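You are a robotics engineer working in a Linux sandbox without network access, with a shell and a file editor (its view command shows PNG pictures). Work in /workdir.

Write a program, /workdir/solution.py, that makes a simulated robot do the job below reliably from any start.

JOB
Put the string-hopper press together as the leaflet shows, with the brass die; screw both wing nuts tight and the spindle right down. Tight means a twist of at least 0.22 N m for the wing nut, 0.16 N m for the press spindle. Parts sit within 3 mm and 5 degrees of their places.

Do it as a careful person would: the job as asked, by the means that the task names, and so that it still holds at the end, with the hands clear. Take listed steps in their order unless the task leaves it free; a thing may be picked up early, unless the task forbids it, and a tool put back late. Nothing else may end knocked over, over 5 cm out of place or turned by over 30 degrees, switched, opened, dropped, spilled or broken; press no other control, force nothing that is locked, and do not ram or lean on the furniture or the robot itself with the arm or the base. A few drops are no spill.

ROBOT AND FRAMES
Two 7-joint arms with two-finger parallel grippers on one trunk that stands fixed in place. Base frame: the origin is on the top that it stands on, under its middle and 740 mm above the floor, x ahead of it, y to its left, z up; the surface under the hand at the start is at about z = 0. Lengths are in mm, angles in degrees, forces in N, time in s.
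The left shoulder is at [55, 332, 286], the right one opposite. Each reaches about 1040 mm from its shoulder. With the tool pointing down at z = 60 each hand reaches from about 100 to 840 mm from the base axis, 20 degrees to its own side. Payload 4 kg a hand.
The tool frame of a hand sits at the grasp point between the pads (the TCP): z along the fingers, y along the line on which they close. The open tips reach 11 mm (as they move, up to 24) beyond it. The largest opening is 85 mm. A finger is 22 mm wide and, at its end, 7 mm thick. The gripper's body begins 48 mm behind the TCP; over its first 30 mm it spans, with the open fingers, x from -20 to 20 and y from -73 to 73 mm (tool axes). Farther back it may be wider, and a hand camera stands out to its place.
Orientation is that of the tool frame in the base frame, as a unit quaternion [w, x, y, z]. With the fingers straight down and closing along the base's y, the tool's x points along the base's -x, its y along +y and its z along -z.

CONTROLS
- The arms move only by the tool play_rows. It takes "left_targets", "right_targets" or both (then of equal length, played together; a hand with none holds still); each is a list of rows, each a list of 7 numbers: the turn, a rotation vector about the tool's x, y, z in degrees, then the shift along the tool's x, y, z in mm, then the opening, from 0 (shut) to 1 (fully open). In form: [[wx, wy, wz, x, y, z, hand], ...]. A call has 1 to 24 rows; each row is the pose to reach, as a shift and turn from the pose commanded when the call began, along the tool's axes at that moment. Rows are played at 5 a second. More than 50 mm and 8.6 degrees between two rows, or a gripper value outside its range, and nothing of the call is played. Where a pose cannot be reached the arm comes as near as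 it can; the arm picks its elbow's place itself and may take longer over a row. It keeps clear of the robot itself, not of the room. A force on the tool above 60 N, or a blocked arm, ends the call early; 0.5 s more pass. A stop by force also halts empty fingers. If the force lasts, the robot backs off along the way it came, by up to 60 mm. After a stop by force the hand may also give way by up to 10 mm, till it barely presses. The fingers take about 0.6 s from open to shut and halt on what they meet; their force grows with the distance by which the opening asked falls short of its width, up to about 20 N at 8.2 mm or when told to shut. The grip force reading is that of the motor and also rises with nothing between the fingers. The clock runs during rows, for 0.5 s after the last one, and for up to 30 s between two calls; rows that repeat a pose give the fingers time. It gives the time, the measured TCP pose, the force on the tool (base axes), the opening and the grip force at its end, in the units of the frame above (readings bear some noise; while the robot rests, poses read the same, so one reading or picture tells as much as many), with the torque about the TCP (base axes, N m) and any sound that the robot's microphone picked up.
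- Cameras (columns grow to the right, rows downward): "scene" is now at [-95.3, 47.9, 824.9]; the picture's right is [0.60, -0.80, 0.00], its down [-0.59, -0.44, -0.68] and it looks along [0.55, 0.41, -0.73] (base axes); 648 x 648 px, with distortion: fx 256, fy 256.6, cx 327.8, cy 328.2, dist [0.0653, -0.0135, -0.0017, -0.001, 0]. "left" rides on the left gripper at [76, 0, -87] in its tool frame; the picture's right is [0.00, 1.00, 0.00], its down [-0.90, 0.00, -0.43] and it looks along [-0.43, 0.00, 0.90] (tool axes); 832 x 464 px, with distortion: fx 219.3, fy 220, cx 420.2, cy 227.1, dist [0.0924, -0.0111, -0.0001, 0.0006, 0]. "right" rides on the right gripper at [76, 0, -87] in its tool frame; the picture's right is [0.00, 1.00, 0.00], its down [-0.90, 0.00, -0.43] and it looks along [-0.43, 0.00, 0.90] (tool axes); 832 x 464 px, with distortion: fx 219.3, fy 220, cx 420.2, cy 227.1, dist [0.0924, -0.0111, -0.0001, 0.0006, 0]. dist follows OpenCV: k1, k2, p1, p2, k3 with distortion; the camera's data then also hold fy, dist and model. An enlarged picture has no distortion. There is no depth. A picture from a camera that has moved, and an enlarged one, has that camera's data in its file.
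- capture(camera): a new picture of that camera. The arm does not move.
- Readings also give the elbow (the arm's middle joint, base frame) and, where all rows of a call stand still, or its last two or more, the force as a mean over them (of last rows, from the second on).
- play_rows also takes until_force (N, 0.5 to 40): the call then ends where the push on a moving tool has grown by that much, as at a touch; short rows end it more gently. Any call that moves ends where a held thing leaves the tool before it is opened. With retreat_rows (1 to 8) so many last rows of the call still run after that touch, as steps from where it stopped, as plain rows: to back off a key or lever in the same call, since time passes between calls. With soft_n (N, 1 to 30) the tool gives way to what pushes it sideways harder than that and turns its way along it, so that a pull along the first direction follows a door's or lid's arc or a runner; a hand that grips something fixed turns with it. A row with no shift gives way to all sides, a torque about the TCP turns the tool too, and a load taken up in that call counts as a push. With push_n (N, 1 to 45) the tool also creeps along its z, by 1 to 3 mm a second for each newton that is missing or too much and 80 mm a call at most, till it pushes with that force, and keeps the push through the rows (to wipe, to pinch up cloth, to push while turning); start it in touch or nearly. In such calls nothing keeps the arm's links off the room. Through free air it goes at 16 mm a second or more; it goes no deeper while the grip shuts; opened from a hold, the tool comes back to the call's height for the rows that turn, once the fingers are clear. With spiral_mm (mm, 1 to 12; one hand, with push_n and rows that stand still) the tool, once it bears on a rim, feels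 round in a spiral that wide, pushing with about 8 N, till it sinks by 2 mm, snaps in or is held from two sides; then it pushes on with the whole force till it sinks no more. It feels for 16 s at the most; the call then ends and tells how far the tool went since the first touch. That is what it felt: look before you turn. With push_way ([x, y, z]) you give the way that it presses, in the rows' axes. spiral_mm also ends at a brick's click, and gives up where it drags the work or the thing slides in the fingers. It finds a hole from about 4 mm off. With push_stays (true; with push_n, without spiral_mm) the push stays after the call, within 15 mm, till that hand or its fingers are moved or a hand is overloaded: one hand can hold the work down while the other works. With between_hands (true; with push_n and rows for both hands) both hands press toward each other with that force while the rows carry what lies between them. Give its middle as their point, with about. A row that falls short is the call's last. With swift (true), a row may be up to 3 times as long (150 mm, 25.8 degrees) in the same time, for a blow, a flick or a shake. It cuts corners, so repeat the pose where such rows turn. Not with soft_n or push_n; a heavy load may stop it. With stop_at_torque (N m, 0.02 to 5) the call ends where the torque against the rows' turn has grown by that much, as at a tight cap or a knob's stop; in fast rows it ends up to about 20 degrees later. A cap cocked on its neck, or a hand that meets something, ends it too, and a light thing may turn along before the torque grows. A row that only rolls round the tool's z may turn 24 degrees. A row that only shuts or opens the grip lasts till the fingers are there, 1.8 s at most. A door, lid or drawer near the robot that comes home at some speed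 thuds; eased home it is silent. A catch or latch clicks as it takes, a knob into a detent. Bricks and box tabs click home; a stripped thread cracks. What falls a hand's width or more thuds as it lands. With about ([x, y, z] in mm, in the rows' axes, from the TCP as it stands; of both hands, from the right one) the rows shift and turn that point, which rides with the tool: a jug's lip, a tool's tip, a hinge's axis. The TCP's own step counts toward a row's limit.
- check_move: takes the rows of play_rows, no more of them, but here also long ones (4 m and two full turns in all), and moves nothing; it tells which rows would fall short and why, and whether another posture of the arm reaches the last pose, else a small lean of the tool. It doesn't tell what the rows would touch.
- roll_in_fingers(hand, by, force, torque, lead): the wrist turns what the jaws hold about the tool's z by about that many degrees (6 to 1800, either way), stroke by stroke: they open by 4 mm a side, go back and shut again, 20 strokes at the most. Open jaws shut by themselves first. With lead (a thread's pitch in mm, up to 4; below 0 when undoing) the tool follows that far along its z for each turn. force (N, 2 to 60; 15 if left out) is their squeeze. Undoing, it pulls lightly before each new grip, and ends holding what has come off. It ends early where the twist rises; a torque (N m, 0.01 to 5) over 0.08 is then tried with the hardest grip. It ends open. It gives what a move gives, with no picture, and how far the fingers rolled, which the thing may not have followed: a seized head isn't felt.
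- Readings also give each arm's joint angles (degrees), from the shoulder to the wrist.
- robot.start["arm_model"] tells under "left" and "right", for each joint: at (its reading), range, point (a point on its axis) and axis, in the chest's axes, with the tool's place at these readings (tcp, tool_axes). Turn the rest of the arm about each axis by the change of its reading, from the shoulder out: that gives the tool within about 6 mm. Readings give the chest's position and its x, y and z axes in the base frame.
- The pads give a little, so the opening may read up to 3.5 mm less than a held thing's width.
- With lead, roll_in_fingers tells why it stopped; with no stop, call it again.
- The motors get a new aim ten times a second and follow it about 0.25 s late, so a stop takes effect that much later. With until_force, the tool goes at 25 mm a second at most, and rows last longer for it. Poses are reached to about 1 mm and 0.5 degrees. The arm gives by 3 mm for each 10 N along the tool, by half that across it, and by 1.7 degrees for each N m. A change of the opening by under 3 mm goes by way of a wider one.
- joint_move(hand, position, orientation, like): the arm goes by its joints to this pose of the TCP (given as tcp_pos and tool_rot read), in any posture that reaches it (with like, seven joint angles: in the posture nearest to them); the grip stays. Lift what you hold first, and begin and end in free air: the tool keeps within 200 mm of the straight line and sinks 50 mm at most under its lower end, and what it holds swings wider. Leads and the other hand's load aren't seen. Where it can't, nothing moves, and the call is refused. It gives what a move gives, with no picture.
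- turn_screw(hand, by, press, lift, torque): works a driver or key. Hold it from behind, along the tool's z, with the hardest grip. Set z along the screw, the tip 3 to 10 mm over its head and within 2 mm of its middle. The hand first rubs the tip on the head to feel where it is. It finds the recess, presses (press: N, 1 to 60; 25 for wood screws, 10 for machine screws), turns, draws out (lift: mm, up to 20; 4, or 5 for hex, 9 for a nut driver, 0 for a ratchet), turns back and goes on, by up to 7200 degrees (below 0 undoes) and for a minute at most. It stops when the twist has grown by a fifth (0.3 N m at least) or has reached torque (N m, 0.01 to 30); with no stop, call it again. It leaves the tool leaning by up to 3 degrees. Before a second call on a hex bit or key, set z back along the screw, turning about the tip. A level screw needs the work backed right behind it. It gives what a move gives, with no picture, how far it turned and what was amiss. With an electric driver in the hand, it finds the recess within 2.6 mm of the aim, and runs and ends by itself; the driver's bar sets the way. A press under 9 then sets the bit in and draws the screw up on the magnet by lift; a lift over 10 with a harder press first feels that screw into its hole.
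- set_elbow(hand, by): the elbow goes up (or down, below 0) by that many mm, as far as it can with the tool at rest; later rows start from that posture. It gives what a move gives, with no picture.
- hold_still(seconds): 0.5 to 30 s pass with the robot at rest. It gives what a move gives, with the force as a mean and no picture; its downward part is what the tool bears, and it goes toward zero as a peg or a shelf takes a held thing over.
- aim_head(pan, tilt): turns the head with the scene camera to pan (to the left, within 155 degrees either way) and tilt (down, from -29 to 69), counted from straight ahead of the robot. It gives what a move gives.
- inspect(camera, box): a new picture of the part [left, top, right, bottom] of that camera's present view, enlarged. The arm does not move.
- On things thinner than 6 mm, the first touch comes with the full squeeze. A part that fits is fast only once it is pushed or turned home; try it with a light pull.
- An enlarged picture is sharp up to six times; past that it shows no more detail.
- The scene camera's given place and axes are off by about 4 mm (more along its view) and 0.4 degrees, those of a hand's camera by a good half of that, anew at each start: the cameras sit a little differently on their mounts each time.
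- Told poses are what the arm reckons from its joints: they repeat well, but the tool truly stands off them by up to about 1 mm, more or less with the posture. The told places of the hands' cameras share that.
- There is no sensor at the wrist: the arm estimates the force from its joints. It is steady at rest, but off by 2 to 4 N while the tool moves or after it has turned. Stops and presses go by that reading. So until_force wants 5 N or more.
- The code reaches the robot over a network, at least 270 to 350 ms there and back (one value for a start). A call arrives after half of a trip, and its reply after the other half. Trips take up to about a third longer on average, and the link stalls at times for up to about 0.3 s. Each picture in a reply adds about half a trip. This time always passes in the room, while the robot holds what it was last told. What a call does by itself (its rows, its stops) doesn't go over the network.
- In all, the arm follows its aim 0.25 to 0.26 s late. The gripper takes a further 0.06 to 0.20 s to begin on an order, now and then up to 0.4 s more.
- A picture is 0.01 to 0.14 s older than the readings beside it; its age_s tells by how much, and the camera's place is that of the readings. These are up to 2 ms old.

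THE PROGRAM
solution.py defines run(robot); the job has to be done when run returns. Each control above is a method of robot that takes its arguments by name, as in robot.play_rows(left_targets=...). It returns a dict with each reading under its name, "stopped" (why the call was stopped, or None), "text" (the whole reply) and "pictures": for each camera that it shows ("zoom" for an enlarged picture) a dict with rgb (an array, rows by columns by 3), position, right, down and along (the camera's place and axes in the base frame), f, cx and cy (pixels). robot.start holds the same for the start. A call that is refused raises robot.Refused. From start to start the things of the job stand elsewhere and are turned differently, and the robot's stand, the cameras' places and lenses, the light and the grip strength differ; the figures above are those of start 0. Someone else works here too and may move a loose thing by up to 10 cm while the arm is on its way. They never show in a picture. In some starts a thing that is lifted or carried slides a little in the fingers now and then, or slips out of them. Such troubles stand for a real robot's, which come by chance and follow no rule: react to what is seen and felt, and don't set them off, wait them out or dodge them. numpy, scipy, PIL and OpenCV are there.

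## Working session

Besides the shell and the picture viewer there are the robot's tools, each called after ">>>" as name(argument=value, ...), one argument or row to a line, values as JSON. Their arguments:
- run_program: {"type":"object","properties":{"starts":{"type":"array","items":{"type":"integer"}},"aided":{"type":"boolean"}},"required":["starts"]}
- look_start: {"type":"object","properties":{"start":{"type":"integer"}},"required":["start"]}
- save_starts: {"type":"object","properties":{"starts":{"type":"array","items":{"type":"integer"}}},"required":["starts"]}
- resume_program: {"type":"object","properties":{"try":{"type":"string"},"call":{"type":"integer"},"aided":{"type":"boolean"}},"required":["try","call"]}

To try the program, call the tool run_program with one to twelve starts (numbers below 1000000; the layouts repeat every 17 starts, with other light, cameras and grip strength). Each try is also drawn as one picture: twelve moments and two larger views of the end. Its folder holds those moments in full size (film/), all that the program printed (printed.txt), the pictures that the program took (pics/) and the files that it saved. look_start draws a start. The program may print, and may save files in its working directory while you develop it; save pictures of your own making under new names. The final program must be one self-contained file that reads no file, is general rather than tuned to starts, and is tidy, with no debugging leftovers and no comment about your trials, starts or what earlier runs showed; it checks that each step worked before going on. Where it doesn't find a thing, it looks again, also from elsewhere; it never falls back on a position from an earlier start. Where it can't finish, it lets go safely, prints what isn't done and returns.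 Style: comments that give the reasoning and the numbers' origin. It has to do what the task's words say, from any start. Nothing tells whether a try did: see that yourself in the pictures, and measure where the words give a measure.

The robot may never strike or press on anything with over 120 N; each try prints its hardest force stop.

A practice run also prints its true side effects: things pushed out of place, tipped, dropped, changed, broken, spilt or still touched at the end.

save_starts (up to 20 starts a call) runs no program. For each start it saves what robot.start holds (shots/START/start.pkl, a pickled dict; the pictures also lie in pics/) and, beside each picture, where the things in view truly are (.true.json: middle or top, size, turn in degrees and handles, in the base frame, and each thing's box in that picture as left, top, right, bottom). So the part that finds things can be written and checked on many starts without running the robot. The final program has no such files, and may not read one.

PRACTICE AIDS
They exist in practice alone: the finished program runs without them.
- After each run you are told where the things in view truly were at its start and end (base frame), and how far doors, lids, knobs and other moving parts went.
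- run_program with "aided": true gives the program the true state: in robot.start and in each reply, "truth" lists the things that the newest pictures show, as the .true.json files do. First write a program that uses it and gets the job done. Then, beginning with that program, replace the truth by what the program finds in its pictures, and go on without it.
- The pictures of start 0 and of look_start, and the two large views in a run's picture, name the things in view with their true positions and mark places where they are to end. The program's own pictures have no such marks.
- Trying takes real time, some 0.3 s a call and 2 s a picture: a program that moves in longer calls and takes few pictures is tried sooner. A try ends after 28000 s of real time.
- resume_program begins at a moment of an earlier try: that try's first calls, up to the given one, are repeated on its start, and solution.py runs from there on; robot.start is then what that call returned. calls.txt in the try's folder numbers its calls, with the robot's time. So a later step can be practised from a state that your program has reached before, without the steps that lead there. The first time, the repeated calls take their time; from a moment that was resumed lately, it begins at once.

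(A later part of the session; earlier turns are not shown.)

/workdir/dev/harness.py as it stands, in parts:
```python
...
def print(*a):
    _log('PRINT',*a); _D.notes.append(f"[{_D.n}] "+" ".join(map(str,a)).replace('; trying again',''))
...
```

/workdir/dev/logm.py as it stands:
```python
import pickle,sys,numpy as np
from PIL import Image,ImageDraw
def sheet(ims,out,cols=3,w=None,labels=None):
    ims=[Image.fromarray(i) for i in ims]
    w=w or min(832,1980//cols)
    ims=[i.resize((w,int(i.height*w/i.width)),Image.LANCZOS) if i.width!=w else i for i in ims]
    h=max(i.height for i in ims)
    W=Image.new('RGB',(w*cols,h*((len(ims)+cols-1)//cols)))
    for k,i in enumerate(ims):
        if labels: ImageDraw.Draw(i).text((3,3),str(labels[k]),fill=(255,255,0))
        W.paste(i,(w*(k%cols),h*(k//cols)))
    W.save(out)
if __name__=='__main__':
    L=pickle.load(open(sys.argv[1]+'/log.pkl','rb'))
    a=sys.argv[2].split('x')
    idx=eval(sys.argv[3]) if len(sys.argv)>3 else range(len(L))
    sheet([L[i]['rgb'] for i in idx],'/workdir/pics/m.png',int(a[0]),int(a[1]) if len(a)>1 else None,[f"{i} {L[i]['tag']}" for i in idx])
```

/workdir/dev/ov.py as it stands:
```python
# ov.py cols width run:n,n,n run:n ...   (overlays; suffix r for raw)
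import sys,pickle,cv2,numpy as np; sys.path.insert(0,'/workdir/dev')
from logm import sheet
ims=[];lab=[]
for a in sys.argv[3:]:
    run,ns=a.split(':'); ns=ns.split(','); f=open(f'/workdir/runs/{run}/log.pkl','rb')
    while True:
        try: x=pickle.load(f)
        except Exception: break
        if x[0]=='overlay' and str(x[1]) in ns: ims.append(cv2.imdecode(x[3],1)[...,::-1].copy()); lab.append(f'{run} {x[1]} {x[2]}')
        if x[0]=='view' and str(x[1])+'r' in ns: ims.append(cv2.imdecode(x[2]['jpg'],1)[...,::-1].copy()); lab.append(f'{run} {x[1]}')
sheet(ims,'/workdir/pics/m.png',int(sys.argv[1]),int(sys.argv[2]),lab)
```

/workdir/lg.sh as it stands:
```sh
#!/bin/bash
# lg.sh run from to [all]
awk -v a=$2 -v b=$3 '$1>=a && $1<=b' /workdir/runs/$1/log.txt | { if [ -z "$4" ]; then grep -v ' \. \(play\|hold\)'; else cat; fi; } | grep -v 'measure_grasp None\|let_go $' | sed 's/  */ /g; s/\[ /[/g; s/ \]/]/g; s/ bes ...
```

```bash
cd /workdir; ./lg.sh 028_start0 95 200 1
```

```text
 95 138.8 . play [186.5 601.7 26.8] F [0.7 0.4 -0.2] T [-0.13 -0.05 -0.01] w 57.6 q [-76 34 -14 134 30 16 -10]
 95 138.8 put brass die checkpoint 95
 95 138.8 put brass die
 96 138.8 next_move -> left w58 c0.0 [186.5 601.7 26.8] h44.9 l180.0 => [364.4 555.2 93.1] h29.4 l179.7 True
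 96 138.8 insert brass die
 98 143.2 . play [365.3 555.2 123.5] F [0.6 -0.8 -2.3] T [0.36 0.13 0.03] w 57.6 q [-60 28 -33 114 22 43 -15]
 99 144.5 . hold [364.9 555.4 123.7] F [-0.6 0.8 -1.3] T [0.1 -0.03 0.01] w 57.6 q [-61 28 -33 114 22 43 -15]
 100 144.5 measure_grasp -> moved [-0.3 0.3 -0.1] [-0.4 0. -0.] [364.9 555.4 96.6] h-15.4 l0.2 m0.71 s0.80 p246 n2 | true [366. 555. 105.] y-113.0 t0 err [-1.1 0.4 -0.4]
 101 144.5 measure_stand -> [364.5 555.4 -0.6] h59.4 l0.3 m0.67 s0.33 p336 n2 | true [366. 555. 97.] y59.0 t0 err [-1.1 0.6 -0.6]
 102 147.6 . play [364.3 555.1 102.8] F [1.6 0.1 -1.6] T [0.12 0.18 0.1] w 57.6 q [-59 30 -31 116 24 40 -16]
 103 149.1 . play [365.2 555.3 102.] F [0.9 -0.3 -0.9] T [0.28 0.11 0.01] w 57.6 q [-58 30 -30 115 24 40 -17]
 104 150.5 . play [364.9 556.4 102.3] F [-0.4 1.3 -1.9] T [0. -0.04 -0.03] w 57.6 q [-59 30 -31 116 24 39 -16]
 105 152.8 . play [364.7 555.2 92.5] F [0.3 -2.7 0.] T [0.28 -0.03 -0.09] w 57.6 q [-58 31 -30 117 25 38 -17] stopped in row 6 (left hand): the force on the tool changed by as much as was asked; the commanded pose now li
 106 154.2 . play [364.8 555.4 92.5] F [0.4 -1.9 0.7] T [0.2 -0.04 -0.07] w 72.0 q [-58 31 -30 117 25 38 -17]
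 107 155.7 . play [364.5 554.9 137.8] F [0.5 -0.1 -0.1] T [-0.04 0.16 0.09] w 72.0 q [-61 26 -33 114 20 45 -13]
 107 155.7 search brass die
 108 157.1 . hold [364.3 554.9 137.3] F [0.3 -0.3 0.3] T [0. 0.19 0.12] w 72.0 q [-61 26 -33 114 20 45 -13]
 109 157.1 recognise -> brass die True [364.6 555.3 65.8] h-15.9 l0.4 m0.72 s1.00 p318 n20 | true [365. 555. 74.] y-114.0 t0 err [-0.3 0.3 -0.2]
 109 157.1 mount barrel checkpoint 109
 111 157.1 next_move -> left w51 c0.0 [322.7 731.2 49.5] h45.0 l179.6 => [364.8 555.5 118.] h14.4 l180.0 True
 111 157.1 pick barrel w51 [322.7 731.2 49.5] h45.0 l179.6
 113 163.4 . play [322.7 731.6 149.5] F [-0.4 -0.5 1.1] T [-0.18 -0.1 -0.04] w 72.0 q [-74 36 -27 92 19 57 -4]
 114 164.8 . hold [322.2 731.8 150.1] F [0.2 0.1 0.4] T [-0.26 -0.03 -0.02] w 72.0 q [-74 36 -27 92 19 58 -4]
 115 164.8 recognise -> barrel True [323. 731.7 -0.6] h-0.0 l0.3 m0.81 s1.00 p344 n10 | true [324. 732. 28.] y-16.0 t0 err [-0.9 -0.2 -0.7]
 116 167.4 . play [323.7 730.9 93.4] F [-0.6 -1.5 1.] T [0.1 -0.19 -0.03] w 65.1 q [-72 40 -24 96 21 49 -6]
 117 168.8 . hold [323.5 731.4 93.7] F [0. -1.2 1.2] T [0.12 -0.13 -0.03] w 65.1 q [-72 40 -24 96 21 48 -6]
 118 168.8 recognise -> barrel True [323.1 731.7 -0.5] h-0.0 l0.3 m0.80 s1.00 p329 n10 | true [324. 732. 28.] y-16.0 t0 err [-0.9 -0.3 -0.6]
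 119 172.7 . play [323. 732.2 49.2] F [-0.6 2.5 -1.7] T [-0.41 -0.02 0.17] w 64.8 q [-71 44 -22 97 23 43 -7]
 120 174.6 . play [323.3 732.3 49.5] F [0.1 1.9 2.3] T [-0.26 0.17 0.06] w 50.7 q [-71 44 -22 97 22 43 -7]
 120 174.6 put barrel checkpoint 120
 120 174.6 put barrel
 121 174.6 next_move -> left w51 c0.0 [323.3 732.3 49.5] h44.8 l179.4 => [365.1 555.9 118.4] h14.2 l179.7 True
 121 174.6 insert barrel
 123 179.9 . play [366. 555.2 155.2] F [-0.4 0.8 -2.1] T [-0.2 -0.22 0.05] w 50.7 q [-64 26 -38 111 20 50 2]
 124 181.3 . hold [365.6 555.4 155.6] F [-0.6 0.1 -1.9] T [-0.12 -0.27 0.03] w 50.7 q [-64 26 -38 111 20 50 2]
 125 181.3 measure_grasp -> moved [0.1 0.4 0.2] [0.1 -0.2 -0.] [365.6 555.2 105.7] h-30.5 l0.1 m0.66 s0.60 p150 n2 | true [366. 555. 134.] y-47.0 t0 err [-0.5 0.3 -0.3]
 126 181.3 measure_stand -> [364.6 555.1 -1.] h59.4 l0.2 m0.57 s0.47 p354 n2 | true [366. 555. 97.] y59.0 t0 err [-1. 0.2 -1.]
 127 184.3 . play [364.7 555.5 134.5] F [-0.7 0.2 -2.4] T [-0.17 -0.1 0.02] w 50.7 q [-63 28 -36 113 22 47 0]
 128 185.7 . play [365.5 554.9 135.1] F [-0.8 -0.3 -3.3] T [-0.09 -0.07 0.] w 50.7 q [-63 28 -36 112 22 47 0]
 129 187.2 . play [365. 555.7 134.6] F [-0.4 1. -1.6] T [-0.24 -0.05 0.03] w 50.7 q [-62 28 -36 112 22 47 0]
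 130 190.0 . play [365.5 555.4 118.8] F [1.2 0.5 -2.8] T [0.08 0.13 -0.04] w 50.4 q [-62 30 -34 114 23 44 -1] stopped in row 9 (left hand): the force on the tool changed by as much as was asked; the commanded pose now li
 131 191.2 . play [365.7 555.7 118.6] F [0.4 0.9 -0.8] T [0.01 0.05 -0.05] w 65.1 q [-62 30 -34 114 23 44 -1]
 132 192.7 . play [365.2 555.3 163.3] F [2. 0.3 -2.] T [0.05 0.45 0.12] w 65.1 q [-64 25 -37 110 19 51 3]
 132 192.7 search barrel
 133 194.1 . hold [365.2 555.3 163.2] F [2.1 0.2 -1.2] T [0.02 0.49 0.09] w 65.1 q [-64 25 -37 110 19 51 3]
 134 194.1 recognise -> barrel True [365. 555.2 68.6] h59.4 l0.3 m0.73 s0.92 p262 n20 | true [366. 555. 97.] y-46.0 t0 err [-0.9 0.4 -0.4]
 134 194.1 mount piston checkpoint 134
 136 194.1 next_move -> left w24 c0.0 [417.9 773.1 82.] h15.1 l179.9 => [364.9 555.2 150.9] h59.4 l180.0 True
 136 194.1 pick piston w24 [417.9 773.1 82.] h15.1 l179.9
 138 200.6 . play [418.5 773.5 181.7] F [-0.3 0.3 -1.1] T [0.08 0.13 0.01] w 65.1 q [-67 45 -32 69 24 72 21]
 139 201.9 . hold [418.6 773.3 181.8] F [0.6 1. -1.3] T [-0.05 0.25 0.03] w 65.1 q [-67 45 -32 69 24 72 21]
 140 201.9 recognise -> piston True [418.4 772.6 -0.7] h0.1 l0.1 m0.69 s1.00 p265 n9 | true [420. 772. 36.] y-31.0 t0 err [-1.8 0.5 -1.5]
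 141 204.5 . play [418.9 772. 127.3] F [-0.4 0.7 -1.8] T [-0.11 0.1 -0.02] w 38.4 q [-66 48 -30 73 25 65 19]
 142 205.9 . hold [418.7 772.2 127.7] F [-1.4 0.9 -1.2] T [-0.13 -0.02 -0.03] w 38.4 q [-66 48 -30 73 25 65 19]
 143 205.9 recognise -> piston True [418.8 772.5 -0.6] h0.0 l0.1 m0.68 s1.00 p247 n8 | true [420. 772. 36.] y-31.0 t0 err [-1.4 0.4 -1.]
 144 209.5 . play [419.4 772.1 81.9] F [1.4 0.3 0.9] T [-0.02 0.13 0.07] w 38.4 q [-66 52 -30 76 27 59 17]
 145 210.8 . play [419.2 772.3 82.1] F [-0.1 -1.2 0.6] T [0.24 -0.12 0.08] w 24.0 q [-66 51 -30 77 27 59 17]
 145 210.8 put piston checkpoint 145
 145 210.8 put piston
 146 210.8 next_move -> left w24 c0.0 [419.2 772.3 82.1] h15.1 l179.6 => [365.4 555.1 150.7] h14.4 l179.6 True
 146 210.8 insert piston
 148 216.6 . play [365.3 555.5 232.] F [1.8 -1.1 1.3] T [0.18 0.25 0.02] w 24.0 q [-67 19 -40 104 14 63 8]
 149 218.0 . hold [365.3 555.4 232.6] F [3.2 -0.4 1.9] T [0.03 0.46 -0.01] w 24.0 q [-67 19 -40 103 14 63 8]
 150 218.0 measure_grasp -> moved [-0. -0.3 0.2] [-0.2 0.1 0.] [364.6 554.9 150.1] h-0.3 l0.5 m0.62 s0.79 p162 n2 | true [366. 555. 187.] y-32.0 t0 err [-1.2 0.2 -0.9]
 151 218.0 measure_stand -> [364.3 554.8 -1.3] h59.4 l0.1 m0.55 s0.63 p446 n2 | true [366. 555. 97.] y59.0 t0 err [-1.4 -0.1 -1.3]
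 152 221.0 . play [365.2 555.6 210.4] F [2.7 -0.7 0.4] T [0.01 0.44 0.06] w 24.0 q [-66 20 -39 106 15 58 7]
 153 222.5 . play [365.2 554.9 210.1] F [3.6 -1. 1.3] T [0.1 0.56 0.05] w 24.0 q [-66 20 -39 106 15 58 7]
 154 223.9 . play [365.1 554.9 209.9] F [2.3 -0.1 0.] T [-0.03 0.39 0.04] w 24.0 q [-67 20 -39 107 15 57 7]
 155 227.4 . play [364.7 554.3 178.7] F [-0.8 1.2 1.] T [-0.18 -0.18 0.01] w 24.0 q [-65 22 -37 110 17 52 4]
 156 230.9 . play [365. 554.1 151.1] F [0.1 -1.8 -0.2] T [0.22 -0.03 0.06] w 24.0 q [-63 25 -35 112 20 48 2] stopped in row 13 (left hand): the force on the tool changed by as much as was asked; the commanded pose now l
 157 232.2 . play [364.3 554.2 150.9] F [1. -0.5 -0.6] T [0.11 0.06 0.1] w 38.1 q [-63 25 -35 112 20 48 2]
 158 233.6 . play [364.2 554. 196.2] F [0.1 -0.2 -0.1] T [0.08 -0.1 0.2] w 38.1 q [-65 21 -37 108 15 56 6]
 158 233.6 search piston
 159 235.0 . hold [364.2 553.8 195.7] F [0.7 -1.1 0.1] T [0.19 0. 0.19] w 38.1 q [-65 21 -37 108 15 56 6]
 160 235.0 recognise -> piston True [365.8 554.3 70.6] h-0.3 l0.5 m0.71 s0.69 p177 n20 | true [365. 554. 105.] y-32.0 t0 err [0.6 0.3 1.6]
 162 235.0 next_move -> left w24 c0.0 [365.2 554.2 153.5] h14.7 l179.5 => [364.6 554.9 150.6] h59.4 l180.0 True
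 162 235.0 pick piston w24 [365.2 554.2 153.5] h14.7 l179.5
 164 239.6 . play [364. 553.9 254.1] F [0.4 -1.7 -0.7] T [0.32 0.09 -0.01] w 38.1 q [-67 16 -38 102 11 65 10]
 165 241.0 . hold [364.2 553.9 253.6] F [-0.2 -1.7 -2.3] T [0.32 0.04 0.05] w 38.1 q [-66 16 -38 102 11 66 10]
 166 241.0 recognise -> piston True [366.1 554.4 71.9] h-0.3 l0.6 m0.66 s0.72 p178 n20 | true [365. 554. 105.] y-32.0 t0 err [0.7 0.3 2.9]
 167 244.2 . play [365.2 553.4 199.4] F [0.5 -0.3 1.1] T [0.1 0.25 0.1] w 38.1 q [-66 20 -38 108 15 56 7]
 168 245.5 . hold [365.1 553.7 199.8] F [-0.4 0.1 -0.4] T [0.09 0.12 0.06] w 38.1 q [-66 20 -38 108 15 56 7]
 169 245.5 recognise -> piston True [365.9 554.2 70.6] h59.4 l0.4 m0.73 s0.70 p186 n20 | true [365. 554. 105.] y-32.0 t0 err [0.6 0.2 1.6]
 170 249.9 . play [365.2 554.5 153.2] F [1.6 1.3 0.1] T [-0.12 -0.1 0.04] w 38.1 q [-62 25 -35 112 19 48 3]
 171 251.1 . play [365.2 554.4 153.6] F [1.9 0.6 0.6] T [0.02 -0.05 -0.02] w 24.0 q [-62 25 -35 112 19 48 3]
 171 251.1 put piston checkpoint 171
 171 251.1 put piston
 172 251.1 next_move -> left w24 c0.0 [365.2 554.4 153.6] h14.2 l179.6 => [364.5 555.2 150.7] h14.3 l179.6 True
 172 251.1 insert piston
 174 254.3 . play [364.4 555.4 231.7] F [-0.1 -1.7 -1.3] T [0.38 -0.27 -0.05] w 24.0 q [-67 19 -39 104 13 62 8]
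 175 255.7 . hold [364.5 555.4 231.6] F [0.4 -1.3 -0.3] T [0.3 -0.24 -0.04] w 24.0 q [-67 19 -39 104 13 62 8]
 176 255.7 measure_grasp -> moved [-0.4 0.8 -1.] [0.7 0.7 0.] [363.6 555. 146.7] h59.4 l0.5 m0.64 s0.82 p179 n2 | true [364. 555. 183.] y-32.0 t0 err [-0.1 0.1 -0.3]
 177 255.7 measure_stand -> [364.5 555. -1.5] h59.4 l0.1 m0.58 s0.64 p490 n2 | true [366. 555. 97.] y59.0 t0 err [-1.3 0.2 -1.5]
 178 258.8 . play [363.7 555.3 211.4] F [-0.2 -1.9 -1.5] T [0.25 -0.37 0.02] w 24.0 q [-66 20 -38 107 14 58 8]
 179 260.2 . play [364.4 554.6 211.2] F [-0.1 -0.5 -0.1] T [0. -0.32 0.04] w 24.0 q [-66 20 -39 107 14 58 8]
 180 261.7 . play [364.6 556. 212.1] F [1.2 -1.2 -0.6] T [0.09 -0.14 0.05] w 24.0 q [-66 19 -38 107 15 58 8]
 181 265.2 . play [364.5 554.8 179.7] F [0.2 0.9 -1.7] T [-0.02 0.1 -0.26] w 24.0 q [-64 22 -37 110 17 52 6]
 182 268.7 . play [364.1 554.2 153.6] F [-1.3 1.1 1.8] T [-0.15 -0.27 0.07] w 24.0 q [-62 25 -35 112 19 48 3] stopped in row 13 (left hand): the force on the tool changed by as much as was asked; the commanded pose now l
 183 270.0 . play [364.2 554.2 153.5] F [-0.8 0.9 1.7] T [-0.1 -0.26 0.04] w 38.1 q [-62 25 -35 112 19 48 3]
 184 271.4 . play [364. 553.9 198.5] F [-1.4 -0.1 -1.] T [0.27 -0.12 0.02] w 38.1 q [-65 20 -37 108 14 55 7]
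 184 271.4 search piston
 185 272.8 . hold [363.9 553.9 198.] F [-1.5 -1.1 -0.8] T [0.39 -0.13 0.03] w 38.1 q [-65 20 -37 108 15 55 7]
 186 272.8 recognise -> piston True [365. 554.3 70.7] h59.8 l0.3 m0.71 s0.68 p176 n20 | true [365. 554. 105.] y-31.0 t0 err [-0.2 0.3 1.7]
 188 272.8 next_move -> left w24 c0.0 [364.5 554.3 153.5] h-0.2 l179.7 => [364.7 555.2 150.4] h59.4 l180.0 True
 188 272.8 pick piston w24 [364.5 554.3 153.5] h-0.2 l179.7
 190 277.3 . play [362.8 554.4 254.8] F [-2.1 0.3 1.5] T [-0.06 -0.18 0.25] w 38.1 q [-69 17 -41 102 12 66 25]
 191 278.7 . hold [363.1 553.9 254.] F [-2.1 -1.9 0.7] T [0.28 -0.19 0.25] w 38.1 q [-69 17 -41 102 12 66 25]
 192 278.7 recognise -> piston True [364.5 553.7 71.7] h59.4 l0.1 m0.67 s0.72 p180 n20 | true [365. 554. 105.] y-31.0 t0 err [-0.5 -0.2 2.7]
 193 282.0 . play [365. 554.2 199.] F [0. -0.4 2.2] T [0.15 0.04 0.32] w 38.1 q [-67 22 -40 107 16 57 20]
 194 283.3 . hold [364.9 554.3 199.4] F [-0.6 -0.1 1.6] T [0.09 -0.07 0.28] w 38.1 q [-67 22 -40 107 16 57 20]
 195 283.3 recognise -> piston True [365.2 554.1 71.] h59.4 l0.3 m0.69 s0.69 p167 n20 | true [365. 554. 105.] y-31.0 t0 err [-0. 0.1 2.]
 196 287.7 . play [364.7 554.2 153.6] F [-0.2 -1.2 -0.2] T [0.15 0.01 -0.18] w 38.1 q [-64 26 -37 112 20 49 17]
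 197 289.2 . play [364.6 554.3 153.9] F [-0.6 -1. -1.] T [0.23 -0.08 -0.23] w 23.7 q [-64 26 -37 112 20 49 17]
 197 289.2 put piston checkpoint 197
 197 289.2 put piston
 198 289.2 next_move -> left w24 c0.0 [364.6 554.3 153.9] h-0.9 l179.5 => [364.6 555.2 150.4] h14.1 l179.7 True
 198 289.2 insert piston
 200 292.2 . play [366.7 556.1 225.6] F [-1.1 1.2 0.2] T [-0.02 -0.08 -0.11] w 0.0 q [-66 19 -39 104 14 61 13] stopped in row 7 (left hand): the held thing left the tool; the commanded pose is now the measured one
 200 292.2 PRINT piston: stopped in row 7 (left hand): the held thing left the tool; the commanded pose is now the measured one; trying again
 200 292.2 recover 
```

```bash
cd /workdir; python3 dev/ov.py 2 700 028_start0:160r,160 028_start9:0; for s in 0 2 3 4 5 6 8 9 10 11 12 13; do echo -n "$s: "; awk '/insert piston/{f=1} f&&/recognise -> piston/{print; exit}' runs/028_start$s/log.txt | sed 's/  */ /g; s/ best .* m0/ m0/' | cut -c1-200;  awk '/insert piston/{f=1} f&&/measure_stand/{print; exit}' runs/028_start$s/log.txt | sed 's/.*err/      stand err/'; done
```

```text
0:  160 235.0 recognise -> piston True [365.8 554.3 70.6] h-0.3 l0.5 m0.71 s0.69 p177 n20 | true [365. 554. 105.] y-32.0 t0 err [0.6 0.3 1.6]
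      stand err [-1.4 -0.1 -1.3]
2:  126 187.3 recognise -> piston True [406.9 488.8 70.1] h97.0 l0.4 m0.76 s0.69 p196 n20 | true [407. 488. 105.] y-125.0 t0 err [-0.3 0.6 1.1]
      stand err [-1.  -0.2 -0.4]
3:  122 193.8 recognise -> piston True [372.8 537. 69.4] h-53.8 l0.3 m0.78 s0.67 p198 n20 | true [372. 537. 105.] y-131.0 t0 err [ 0.6 -0. 0.4]
      stand err [-0.4 -0.  -0.9]
4:  155 236.4 recognise -> piston False [ 215.2 -413.4 20.2] h-105.4 l100.0 m0.55 s0.84 p108 n11 | true [ 223. -378. 18.] y-75.0 t100 err [-0.1 -0.8 -4.1]
      stand err [ 0.  -0.  -1.4]
5:  127 184.9 recognise -> piston True [378.3 601.9 69.2] h13.7 l0.4 m0.73 s0.67 p179 n20 | true [377. 602. 105.] y176.0 t0 err [ 1.1 -0.1 0.2]
      stand err [ 0.4  0.1 -0.6]
6:  140 207.9 recognise -> piston True [389.5 550.5 70.1] h-27.5 l0.7 m0.74 s0.65 p178 n20 | true [388. 551. 105.] y-39.0 t0 err [ 1. -0.5 1.1]
      stand err [-0.1 -0.4 -0.9]
8:  144 227.0 recognise -> piston True [368.2 595.4 70.5] h46.7 l0.5 m0.71 s0.67 p172 n20 | true [367. 595. 105.] y80.0 t0 err [1. 0.2 1.5]
      stand err [-0.  -0.8 -1.3]
9:  142 218.2 recognise -> piston True [ 198.7 -400.6 69.1] h84.6 l0.1 m0.73 s0.53 p136 n20 | true [ 198. -401. 105.] y152.0 t0 err [0.6 0.4 0.1]
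      stand err [ 0.7  0.6 -0.4]
10:  155 215.4 recognise -> piston True [302.3 600.5 70.6] h-18.7 l0.9 m0.72 s0.65 p171 n20 | true [300. 600. 105.] y-8.0 t0 err [1.8 0.2 1.6]
      stand err [ 0.5 -0.3 -0.9]
11:  189 274.0 recognise -> piston True [398.6 497.4 69.6] h59.3 l0.6 m0.74 s0.68 p185 n20 | true [397. 497. 105.] y159.0 t0 err [1.3 0.3 0.6]
      stand err [-0.2  0.2 -0.8]
12:  148 219.9 recognise -> piston True [403.4 509.9 69.4] h-1.9 l0.3 m0.76 s0.66 p186 n20 | true [403. 511. 105.] y-100.0 t0 err [ 0.3 -1. 0.4]
      stand err [ 0.2 -0.6 -1.5]
13:  144 211.7 recognise -> piston True [371.4 545.4 70. ] h37.6 l0.6 m0.69 s0.70 p171 n20 | true [370. 545. 105.] y176.0 t0 err [1. 0.2 1. ]
      stand err [-0.4 -0.8 -1.1]
```

View /workdir/pics/m.png

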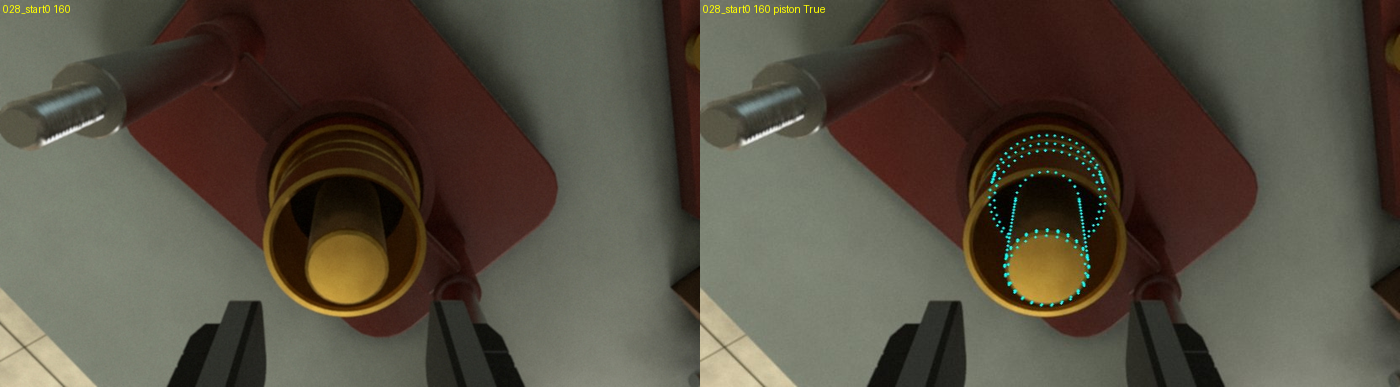

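```bash
cd /workdir; for s in 6 8 11; do echo == $s; grep 'mount wing\|mount spin\|screw_down.*checkp\|PRINT' runs/028_start$s/log.txt | sed 's/  */ /g; s/; trying again//' | cut -c1-100 | head -24; done
```

```text
== 6
 110 165.3 PRINT piston: it is not where it was
 164 243.9 mount wing nut checkpoint 164
 214 320.7 screw_down wing nut checkpoint 214
 242 407.9 PRINT wing nut: the arm fell short of its pose
 246 412.1 screw_down wing nut checkpoint 246
 283 520.9 PRINT wing nut: the arm fell short of its pose
 287 525.1 screw_down wing nut checkpoint 287
 312 580.6 mount wing nut checkpoint 312
 337 623.1 screw_down wing nut checkpoint 337
 353 670.3 PRINT wing nut: the arm fell short of its pose
 357 674.5 screw_down wing nut checkpoint 357
 374 725.3 PRINT wing nut: the arm fell short of its pose
 378 729.4 screw_down wing nut checkpoint 378
 395 780.1 PRINT wing nut: the arm fell short of its pose
 399 784.3 screw_down wing nut checkpoint 399
 416 835.1 PRINT wing nut: the arm fell short of its pose
 420 839.3 screw_down wing nut checkpoint 420
 437 889.8 PRINT wing nut: the arm fell short of its pose
 441 894.0 screw_down wing nut checkpoint 441
 466 953.5 mount spindle checkpoint 466
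 575 1148.0 PRINT spindle: it is not where it was
 596 1189.9 PRINT spindle: it is not where it was
 683 1345.9 PRINT spindle: it is not where it was
 704 1384.2 PRINT spindle: it is not where it was
== 8
 244 377.8 mount wing nut checkpoint 244
 295 460.6 screw_down wing nut checkpoint 295
 311 506.4 PRINT wing nut: the arm fell short of its pose
 315 510.6 screw_down wing nut checkpoint 315
 336 570.1 PRINT wing nut: the arm fell short of its pose
 340 574.4 screw_down wing nut checkpoint 340
 361 632.4 PRINT wing nut: the arm fell short of its pose
 365 636.6 screw_down wing nut checkpoint 365
 386 697.0 PRINT wing nut: the arm fell short of its pose
 390 701.3 screw_down wing nut checkpoint 390
 411 761.3 PRINT wing nut: the arm fell short of its pose
 415 765.6 screw_down wing nut checkpoint 415
 444 828.8 mount wing nut checkpoint 444
 511 930.9 screw_down wing nut checkpoint 511
 575 1122.5 mount spindle checkpoint 575
 601 1169.1 screw_down spindle checkpoint 601
 672 1381.5 PRINT The press is put together and tight.
== 11
 64 101.3 PRINT brass die: it is not where it was
 214 311.3 mount wing nut checkpoint 214
 262 386.5 screw_down wing nut checkpoint 262
 278 434.5 PRINT wing nut: the arm fell short of its pose
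 282 438.6 screw_down wing nut checkpoint 282
 303 497.4 PRINT wing nut: the arm fell short of its pose
 307 501.6 screw_down wing nut checkpoint 307
 328 558.9 PRINT wing nut: the arm fell short of its pose
 332 563.0 screw_down wing nut checkpoint 332
 353 620.5 PRINT wing nut: the arm fell short of its pose
 357 624.6 screw_down wing nut checkpoint 357
 378 682.8 PRINT wing nut: the arm fell short of its pose
 382 687.2 screw_down wing nut checkpoint 382
 411 750.5 mount wing nut checkpoint 411
 438 795.6 screw_down wing nut checkpoint 438
 502 983.1 mount spindle checkpoint 502
 528 1025.8 screw_down spindle checkpoint 528
 569 1161.0 PRINT spindle: the arm fell short of its pose
 573 1165.2 screw_down spindle checkpoint 573
 610 1262.8 PRINT spindle: it does not stand on its thread
 614 1270.9 screw_down spindle checkpoint 614
 634 1310.3 PRINT Stopped: the spindle is stuck before it is down
 636 1318.1 PRINT Not done: spindle
```

```bash
cd /workdir; ./lg.sh 028_start8 288 316 1 | cut -c1-200; grep -n '^ *31[01] ' runs/028_start8/calls.txt | cut -c1-400
```

```text
 288 446.6 . play [416.8 645.5 223.5] F [-1. -2.1 3.7] T [0.49 -0.27 0.14] w 18.8 q [-30 27 18 88 -8 66 -87]
 289 448.2 . play [418.2 645.9 219.5] F [0.8 3.2 -0.9] T [-0.3 -0.18 0.08] w 18.4 q [-30 27 18 88 -9 65 -87] stopped in row 4 (left hand): the force on the tool changed by as much as was asked; the co
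 289 448.2 start_thread wing nut
 290 453.7 . play [416. 648. 218.6] F [5.7 8. -5.4] T [-0.05 0.33 -0.26] w 18.4 q [-58 30 -24 87 12 66 74]
 290 453.7 stroke -> (180,) 180 False
 291 455.9 . play [416.1 647.9 218.7] F [1.6 5.1 -4.] T [-0.31 -0.23 0.18] w 18.4 q [-57 30 -24 87 12 66 74] stopped in row 6 (left hand): the force on the tool changed by as much as was asked; the co
 292 457.8 . play [416.1 647.9 218.6] F [0.1 0.5 0.2] T [-0.21 0.01 0.02] w 33.2 q [-57 30 -24 87 12 66 75]
 293 459.3 . play [414.6 645.6 264.6] F [-1. -1.5 -0.9] T [0.18 -0.01 -0.15] w 33.2 q [-58 27 -24 82 11 74 76]
 293 459.3 search wing nut
 294 460.6 . hold [414.7 645.5 264.3] F [-0.1 -1.1 0.] T [0.18 0.01 -0.11] w 33.2 q [-58 27 -24 82 11 74 76]
 295 460.6 recognise -> wing nut True [417. 646.8 191.] h121.7 l0.5 m0.78 s1.00 p108 n55 | true [417. 647. 204.] y-59.0 t0 err [0. -0.1 -0.7]
 295 460.6 screw_down wing nut checkpoint 295
 295 460.6 screw_down wing nut
 295 460.6 change_to left
 297 465.7 . play [417.5 645.4 263.9] F [-0.7 -0.3 0.3] T [-0.06 0.08 -0.04] w 33.2 q [-58 27 -25 82 12 73 80]
 298 467.0 . play [417.6 645.4 263.8] F [-1.4 0. 0.] T [-0.08 -0.16 0.] w 54.4 q [-58 27 -25 82 12 73 80]
 299 468.4 . hold [417.6 645.4 263.8] F [-1.6 -0.4 -0.1] T [-0.05 -0.25 -0.01] w 54.4 q [-58 27 -25 82 12 73 80]
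 300 468.4 measure_stand -> [367.2 594.9 -1.5] h46.4 l0.3 m0.60 s0.65 p636 n2 | true [368. 595. 97.] y-133.0 t0 err [-0.8 -0.6 -1.5]
 301 470.7 . hold [417.6 645.4 263.8] F [-1.4 -0.3 -1.] T [-0.06 -0.27 0.] w 54.4 q [-58 27 -25 82 12 73 80]
 302 470.7 recognise -> wing nut True [417.2 647. 191.5] h120.9 l0.4 m0.79 s1.00 p110 n55 | true [417. 647. 204.] y-59.0 t0 err [0.2 -0. -0.2]
 303 479.0 . play [416.2 645.9 217.5] F [-1.1 -2.7 3.2] T [0.47 0. 0.29] w 54.4 q [-32 27 14 88 -7 65 -73]
 304 480.5 . play [417.5 646.5 217.7] F [1. 0.4 2.6] T [0.13 -0.19 0.22] w 18.8 q [-32 27 14 88 -7 65 -73]
 305 485.8 . play [417. 647. 217.2] F [5.9 6.7 -0.7] T [-0.26 -0.07 -0.13] w 18.8 q [-59 30 -27 87 15 66 77]
 305 485.8 stroke -> (np.float64(169.36578105704615),) 169 False
 306 487.7 . play [417. 647. 217.2] F [0. 2.6 -1.] T [-0.45 0. -0.06] w 54.0 q [-59 30 -27 87 15 66 77]
 307 492.6 . play [414.4 644.4 217.3] F [-0.3 -0.2 1.2] T [0.17 -0.03 0.05] w 54.0 q [-32 28 15 88 -8 66 -83]
 308 494.1 . play [417.2 646.9 218.3] F [4.5 5.3 1.] T [0.13 -0.3 -0.07] w 18.8 q [-32 28 15 88 -8 66 -83]
 309 499.6 . play [415. 648.7 217.9] F [6.1 14.5 -2.5] T [-0.11 0.25 -0.12] w 17.6 q [-60 30 -29 87 16 66 76]
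 309 499.6 stroke -> (np.float64(179.9256216162084),) 179 False
 310 501.5 . play [415.1 648.7 217.9] F [3.1 3.1 -3.2] T [-0.31 0.38 -0.12] w 54.0 q [-60 30 -28 87 16 66 76]
 311 506.4 . play [414.8 639. 216.1] F [2.2 0. -0.4] T [0.14 0.36 0.01] w 54.0 q [-33 27 13 89 -7 66 -84]
 311 506.4 PRINT wing nut: the arm fell short of its pose; trying again
 311 506.4 recover 
 312 507.7 . hold [414.8 639.1 216.4] F [1.7 -0.3 -0.1] T [0.19 0.31 0.] w 54.0 q [-33 27 13 89 -7 66 -84]
 313 509.2 . play [415.5 639.7 246.5] F [1.4 0. -2.] T [0.14 0.06 -0.21] w 54.0 q [-33 26 14 86 -7 70 -84]
 313 509.2 search wing nut
 314 510.6 . hold [415.4 639.6 246.] F [2.2 1. -2.3] T [-0.03 0.22 -0.13] w 54.0 q [-33 26 14 86 -7 70 -84]
 315 510.6 recognise -> wing nut True [417.5 646.6 190.4] h154.0 l0.2 m0.77 s0.99 p103 n55 | true [417. 647. 203.] y-26.0 t0 err [0.4 -0.3 -0.3]
 315 510.6 screw_down wing nut checkpoint 315
 315 510.6 screw_down wing nut
 315 510.6 change_to left
310:310 501.5 s play_rows
311:311 506.4 s play_rows
```

```bash
cd /workdir; cp solution.py /tmp/dev_solution.py; cat > solution.py <<'E'
import numpy as np
np.set_printoptions(precision=1,suppress=True,linewidth=200)
def run(robot):
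    f=open('log.txt','w')
    def show(tag,r):
        g=lambda x:np.array(r['left_'+x])
        extra=[l[:200] for l in r['text'].split('\n') if l and not l.startswith(('left_','right_','time','chest','head'))]
        print(tag,round(r['time'],1),g('tcp_pos'),'F',g('ft_force'),'w',g('width'),'q',g('joint angles').round().astype(int),*extra,file=f,flush=True)
    def roll(a,step,o,extra=0):
        n=int(np.ceil(abs(a)/step)); rows=[[0,0,a*(i+1)/n,0,0,0,o] for i in range(n)]; rows+=[rows[-1]]*extra
        show(f'roll {a} {step} {extra}',robot.play_rows(left_targets=rows))
    def hold(): show('  hold',robot.hold_still(seconds=0.5))
    def grip(o): show('  grip',robot.play_rows(left_targets=[[0,0,0,0,0,0,o]]))
    o=54/85; hold(); grip(o)
    for step in (8,12,22):
        for k in range(2):
            roll(-180,step,o); hold(); roll(180,step,o); hold()
    roll(-180,12,o,3); hold(); grip(0); roll(180,8,0); grip(o); roll(-180,12,o,3); hold()
E
```

```text
(no output)
```

>>> resume_program(
  try="028_start8",
  call=295,
)

```text
start 8: the program ran to its end; ended at 552 s after 33 calls; force stops 0; side effects: none; picture: runs/029_start8/film.png
truly, at the start (base frame, mm): press stand middle [367.0, 595.0, 97.0], turned -133.0 degrees; brass die middle [177.0, 575.0, 8.0], turned 141.0 degrees; press barrel middle [436.0, 762.0, 28.0], turned 14.0 degrees; wooden piston middle [523.0, 691.0, 36.0], turned 34.0 degrees; press bridge middle [430.0, 414.0, 11.0], turned -125.0 degrees; wing nut middle [118.0, 529.0, 12.0], turned 51.0 degrees; wing nut middle [204.0, 491.0, 12.0], turned 172.0 degrees; press spindle middle [317.0, 250.0, 13.0], turned -40.0 degrees; leaflet middle [218.0, -91.0, 133.0], turned -135.0 degrees; brown mailer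 tuck flap middle [130.0, 39.0, 2.0], turned to -0.0 degrees (shut 90.0, open 0.0); brown mailer left lid wing middle [149.0, 172.0, 2.0], turned to 0.0 degrees (shut 90.0, open 0.0)
truly, at the end (base frame, mm): press stand middle [368.0, 595.0, 97.0], turned -133.0 degrees; brass die middle [367.0, 595.0, 74.0], turned 82.0 degrees; press barrel middle [367.0, 594.0, 97.0], turned -59.0 degrees; wooden piston middle [367.0, 594.0, 105.0], turned 95.0 degrees; press bridge middle [368.0, 594.0, 180.0], turned -134.0 degrees; wing nut middle [118.0, 529.0, 12.0], turned 51.0 degrees; wing nut middle [417.0, 647.0, 204.0], turned -59.0 degrees; press spindle middle [317.0, 250.0, 13.0], turned -40.0 degrees; star die middle [591.0, 583.0, 8.0], turned 45.0 degrees; oil cup middle [554.0, 810.0, 14.0], turned -105.0 degrees; lotus knob middle [629.0, 749.0, 27.0], turned 45.0 degrees; oil cup middle [496.0, 874.0, 14.0], turned -160.0 degrees; leaflet middle [618.0, 368.0, 133.0], turned -138.0 degrees; spindle holder middle [283.0, 361.0, 26.0], turned -135.0 degrees; oil cup middle [663.0, 820.0, 14.0], turned -150.0 degrees; oil cup middle [611.0, 879.0, 14.0], turned -135.0 degrees
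truly, parts that move: brown mailer tuck flap turns from 90 (shut) to 0 (open) degrees: -0 at the start, -0 to -0 on the way, -0 at the end; brown mailer left lid wing turns from 90 (shut) to 0 (open) degrees: 0 at the start, 0 to 0 on the way, 0 at the end; brown mailer left inner wall turns from 90 (shut) to 0 (open) degrees: 0 at the start, 0 to 0 on the way, 0 at the end; brown mailer left wall top turns from 90 (shut) to 0 (open) degrees: 0 at the start, 0 to 0 on the way, 0 at the end; brown mailer left front ear turns from 90 (shut) to 0 (open) degrees: -0 at the start, -0 to -0 on the way, -0 at the end; brown mailer left back ear turns from 90 (shut) to 0 (open) degrees: 0 at the start, 0 to 0 on the way, 0 at the end; brown mailer left outer wall turns from 90 (shut) to 0 (open) degrees: -0 at the start, -0 to -0 on the way, -0 at the end; brown mailer front wall turns from 90 (shut) to 0 (open) degrees: 0 at the start, 0 to 0 on the way, 0 at the end
```

```bash
cd /workdir; sed 's/  */ /g' runs/029_start8/log.txt | cut -c1-260
```

```text
 hold 462.6 [414.8 645.6 264.5] F [-0.5 -0.9 0. ] w 33.2 q [-58 27 -24 82 11 74 76]
 grip 464.1 [414.8 645.6 264.5] F [-1.1 -0.5 0. ] w 54.4 q [-58 27 -24 82 11 74 76] left joints allow a turn about the tool's z of: [140.0, -310.0]
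roll -180 8 0 469.6 [415.1 645.2 264.8] F [-0.3 -0.6 2.4] w 54.4 q [-32 25 16 83 -8 74 -88] left joints allow a turn about the tool's z of: [320.0, -130.0]
 hold 471.0 [415.1 645.3 265. ] F [-0.1 -0.8 1.4] w 54.4 q [-32 25 16 83 -7 74 -88]
roll 180 8 0 476.4 [415.3 645.3 265. ] F [-1.7 -1.6 -0.5] w 54.4 q [-58 27 -24 82 11 74 76] left joints allow a turn about the tool's z of: [140.0, -310.0]
 hold 477.9 [415.1 645.5 264.9] F [ 0.7 -0.9 -0.7] w 54.4 q [-58 27 -24 82 11 74 76]
roll -180 8 0 483.3 [415.3 645.7 264.6] F [-2.3 0.7 2.3] w 54.4 q [-31 25 17 83 -8 74 -88] left joints allow a turn about the tool's z of: [320.0, -130.0]
 hold 484.7 [415.2 645.5 264.8] F [-0.5 0.7 2.7] w 54.4 q [-31 25 16 83 -8 74 -88]
roll 180 8 0 490.2 [415.3 645.5 264.5] F [-0.7 0.3 -0.7] w 54.4 q [-58 27 -25 82 11 74 75] left joints allow a turn about the tool's z of: [140.0, -310.0]
 hold 491.6 [415.3 645.5 264.7] F [-1.5 1.1 0.1] w 54.4 q [-57 27 -24 82 11 74 75]
roll -180 12 0 495.5 [415.1 645.5 265.3] F [-1.1 -1. 4.3] w 54.4 q [-32 25 16 83 -7 74 -89] left joints allow a turn about the tool's z of: [320.0, -130.0]
 hold 496.9 [414.8 645.6 264.8] F [-1. -0.2 3.9] w 54.4 q [-32 25 16 83 -7 74 -89]
roll 180 12 0 500.7 [414.8 645.3 264.5] F [-1.3 1. 0.2] w 54.4 q [-57 27 -24 82 10 74 76] left joints allow a turn about the tool's z of: [140.0, -310.0]
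 hold 502.1 [414.9 645.2 264.8] F [0. 1.8 0.6] w 54.4 q [-57 27 -24 82 10 74 76]
roll -180 12 0 506.1 [415.3 645.2 265.3] F [-1.3 0.2 4.3] w 54.4 q [-31 25 17 83 -8 74 -88] left joints allow a turn about the tool's z of: [320.0, -130.0]
 hold 507.4 [415.2 645.2 265.2] F [-1.9 -0.8 4.6] w 54.4 q [-31 25 17 83 -8 74 -88]
roll 180 12 0 511.3 [415.1 645.6 264.9] F [ 0.6 -0.4 1. ] w 54.4 q [-58 27 -25 82 11 74 76] left joints allow a turn about the tool's z of: [140.0, -310.0]
 hold 512.7 [415.1 645.3 265.1] F [0.7 0. 0.4] w 54.4 q [-58 27 -24 82 11 74 76]
roll -180 22 0 516.4 [415.8 644.8 264.4] F [-1.2 -0.3 3.1] w 54.4 q [ 0 45 84 84 -45 91 -56] left joints allow a turn about the tool's z of: [270.0, -130.0]
 hold 517.8 [415.6 645.1 264.6] F [-0.3 0. 2.7] w 54.4 q [ 0 45 84 84 -45 91 -56]
roll 180 22 0 520.8 [414.3 646. 264.4] F [-1.8 0.3 -1.4] w 54.4 q [-73 34 -53 81 26 78 63] left joints allow a turn about the tool's z of: [140.0, -270.0]
 hold 522.3 [414.7 645.6 264.7] F [-0.7 0.9 -0.1] w 54.4 q [-72 34 -52 81 26 78 63]
roll -180 22 0 525.5 [415.9 645.3 264.5] F [-0.6 0.5 2.2] w 54.4 q [ 1 45 84 84 -44 90 -56] left joints allow a turn about the tool's z of: [270.0, -130.0]
 hold 526.9 [415.4 645.7 264.3] F [-1.3 -0.1 3. ] w 54.4 q [ 0 45 84 84 -44 90 -56]
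roll 180 22 0 529.9 [414.9 645.2 265.3] F [-0.6 0.2 -0.6] w 54.4 q [-72 34 -53 81 27 78 62] left joints allow a turn about the tool's z of: [140.0, -270.0]
 hold 531.3 [414.8 645.3 264.9] F [ 0.6 1.5 -0.2] w 54.4 q [-72 34 -53 81 27 78 62]
roll -180 12 3 535.8 [414.8 644.9 264.7] F [ 0. -0.4 3.3] w 54.4 q [-47 25 -8 82 3 73 -98] left joints allow a turn about the tool's z of: [320.0, -90.0]
 hold 537.2 [414.8 644.9 264.7] F [0.4 0.3 3.6] w 54.4 q [-47 25 -8 82 3 73 -98]
 grip 538.9 [414.8 644.9 264.6] F [-0.3 0.3 4. ] w 0.0 q [-47 25 -8 82 3 73 -98] left joints allow a turn about the tool's z of: [320.0, -90.0]
roll 180 8 0 544.4 [414.6 645.5 264.3] F [-0.3 0.6 0.9] w 0.0 q [-72 34 -52 81 26 78 63] left joints allow a turn about the tool's z of: [140.0, -270.0]
 grip 546.0 [414.9 645.2 264.4] F [ 1.5 1.3 -0.4] w 54.4 q [-72 34 -52 81 26 78 63] left joints allow a turn about the tool's z of: [140.0, -270.0]
roll -180 12 3 550.5 [415.1 645.8 264.6] F [-0.8 -1.3 3.3] w 54.4 q [-48 26 -9 82 4 74 -98] left joints allow a turn about the tool's z of: [320.0, -90.0]
 hold 551.9 [415.1 645.8 264.7] F [-1.1 -0.6 4.1] w 54.4 q [-48 26 -9 82 4 74 -98]
```

```bash
cd /workdir; cat runs/028_start*/log.txt | grep PRINT | sed 's/.*PRINT//; s/row [0-9]*//' | cut -c1-90 | sort | uniq -c | sort -rn; grep -h -o 'the commanded pose now li.*' -r runs/0[01]*/printed.txt runs/0[01]*/*.txt 2>/dev/null | cut -c1-200 | sort | uniq -c | sort -rn | head -5; for s in 3 5; do ./lg.sh 028_start$s 0 2000 | grep 'stroke\|PRINT\|screw_down.*check' | sed 's/.*stroke -> //; s/np.float64//; s/\.[0-9]*)//; s/[(),]//g; s/False/f/; s/True/T/; s/; trying again//' | tr '\n' ';' | cut -c1-2500; echo; done
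```

```text
     29  wing nut: the hands find no way to move it; trying again
     27  spindle: the arm finds no way there; trying again
     17  wing nut: the arm fell short of its pose; trying again
     10  spindle: it is not where it was; trying again
      7  piston: stopped in  (left hand): the held thing left the tool; the commanded pose is now 
      5  wing nut: it does not get tight; trying again
      5  piston: the arm finds no way there; trying again
      4  The press is put together and tight.
      4  Not done: spindle
      3  spindle: the arm fell short of its pose; trying again
      3  spindle: it met something on its way in; trying again
      3  spindle: it does not get tight; trying again
      3  Stopped: the spindle would not go into its place
      2  spindle: stopped in  (left hand): the arm was blocked; the commanded pose is now the meas
      2  spindle: it does not stand on its thread; trying again
      2  piston: it met something on its way in; trying again
      2  brass die: it is not where it was; trying again
      2  Stopped: the wing nut would not go into its place
      2  Stopped: the piston would not go into its place
      2  Not done: wing nut, wing nut, spindle
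      2  Not done: piston, bridge, wing nut, wing nut, spindle
      1  wing nut: stopped in  (left hand): the held thing left the tool; the commanded pose is no
      1  wing nut: it is not where it was; trying again
      1  piston: it is not where it was; trying again
      1  brass die: the fingers did not close on it; trying again
      1  brass die: stopped in  (right hand): the held thing left the tool; the commanded pose is 
      1  brass die: stopped in  (left hand): the held thing left the tool; the commanded pose is n
      1  barrel: it is not where it was; trying again
      1  The hand could not be taken clear: the arm finds no way there
      1  Stopped: the spindle is stuck before it is down
      8 the commanded pose now lies on the row's line, as far along as the tool got ["stopped in row 11 (left hand): the force on the tool changed by as much as was asked; the commanded pose now lies on the r
      6 the commanded pose now lies on the row's line, as far along as the tool got ["stopped in row 7 (left hand): the force on the tool changed by as much as was asked; the commanded pose now lies on the ro
      4 the commanded pose now lies on the row's line, as far along as the tool got ["stopped in row 10 (left hand): the force on the tool changed by as much as was asked; the commanded pose now lies on the r
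      2 the commanded pose now lies on the row's line, as far along as the tool got ["stopped in row 8 (left hand): the force on the tool changed by as much as was asked; the commanded pose now lies on the ro
      2 the commanded pose now lies on the row's line, as far along as the tool got ["stopped in row 17 (left hand): the force on the tool changed by as much as was asked; the commanded pose now lies on the r
180 60 T; 195 306.7 screw_down wing nut checkpoint 195;122 122 f;180 180 f;180 70 T;68 0.6 3 68 f;42 43 f;179 180 f;179 88 T;68 0.6 3 68 f;30 30 f;174 80 T;68 0.6 3 68 f;30 30 f;176 50 T;68 0.6 3 68 f;58 58 f;179 47 T;68 0.6 3 68 f;64 65 f;180 28 T;68 0.6 3 68 f; 282 541.6 PRINT wing nut: it does not get tight; 286 545.8 screw_down wing nut checkpoint 286;85 85 f;180 25 T;68 0.6 3 68 f;87 87 f;180 88 T;68 0.6 3 68 f;30 30 f;174 78 T;68 0.6 3 68 f;30 30 f;179 38 T;68 0.6 3 20 T;180 43 T; 394 760.9 screw_down wing nut checkpoint 394;141 141 f;179 180 f;179 180 f;179 33 T;68 0.6 3 68 f;79 79 f;180 181 f;179 38 T;68 0.6 3 68 f;73 74 f;179 46 T;68 0.6 3 68 f;66 66 f;179 58 T;68 0.6 3 68 f;53 54 f;179 180 f;180 124 T;68 0.6 3 68 f;167 168 f; 481 1014.5 PRINT wing nut: it does not get tight; 485 1018.9 screw_down wing nut checkpoint 485;182 121 T;68 0.6 3 68 f;173 31 T;68 0.6 3 17 T; 519 1093.0 PRINT spindle: it is not where it was; 549 1145.7 PRINT spindle: it met something on its way in; 560 1163.5 PRINT spindle: it met something on its way in; 572 1178.1 PRINT spindle: it met something on its way in; 604 1235.6 PRINT spindle: it is not where it was; 649 1312.4 screw_down spindle checkpoint 649;69 69 f;179 180 f;179 103 T;68 0.6 3 68 f;188 108 T;68 0.6 3 68 f;30 30 f;162 162 f;179 56 T;68 0.6 3 68 f;55 56 f;180 18 T;68 0.6 3 68 f;93 94 f;180 69 T;68 0.6 3 68 f;43 43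 f;180 142 T;68 0.6 3 68 f;149 62 T; 736 1555.8 PRINT spindle: it does not get tight; 740 1560.2 screw_down spindle checkpoint 740;88 89 f;179 179 f;180 75 T;68 0.6 3 68 f;37 38 f;179 102 T;68 0.6 3 10 T; 782 1665.6 PRINT The press is put together and tight.;

180 180 f; 177 270.9 screw_down wing nut checkpoint 177;173 66 T;68 0.6 3 68 f;39 40 f;180 70 T;68 0.6 3 68 f;41 42 f;179 92 T;68 0.6 3 68 f;30 30 f;170 27 T;68 0.6 3 68 f;74 75 f;180 180 f;180 88 T;68 0.6 3 68 f;30 30 f;175 175 f;180 72 T;68 0.6 3 68 f;39 40 f; 264 488.3 PRINT wing nut: it does not get tight; 268 492.3 screw_down wing nut checkpoint 268;30 30 f;172 172 f;179 179 f;180 180 f;180 43 T;68 0.6 3 12 T;180 34 T; 354 655.2 screw_down wing nut checkpoint 354;150 150 f;180 180 f;180 180 f;179 180 f;179 27 T;68 0.6 3 68 f;84 44 T;68 0.6 3 68 f;152 153 f;180 180 f;180 180 f;180 180 f;179 180 f;180 92 T;68 0.6 3 68 f;30 30 f;170 171 f;179 21 T;68 0.6 3 23 T; 554 1075.8 screw_down spindle checkpoint 554;66 67 f;179 180 f;180 180 f;180 27 T;68 0.6 3 68 f;85 85 f;180 43 T;68 0.6 3 68 f;69 70 f;179 79 T;68 0.6 3 68 f;33 34 f;179 68 T;68 0.6 3 68 f;44 44 f;180 44 T;68 0.6 3 68 f;68 68 f;180 139 T;68 0.6 3 68 f; 641 1302.7 PRINT spindle: it does not get tight; 645 1306.7 screw_down spindle checkpoint 645;153 153 f;179 61 T;68 0.6 3 68 f;50 50 f;179 180 f;179 87 T;68 0.6 3 27 T; 687 1414.5 PRINT The press is put together and tight.;
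```

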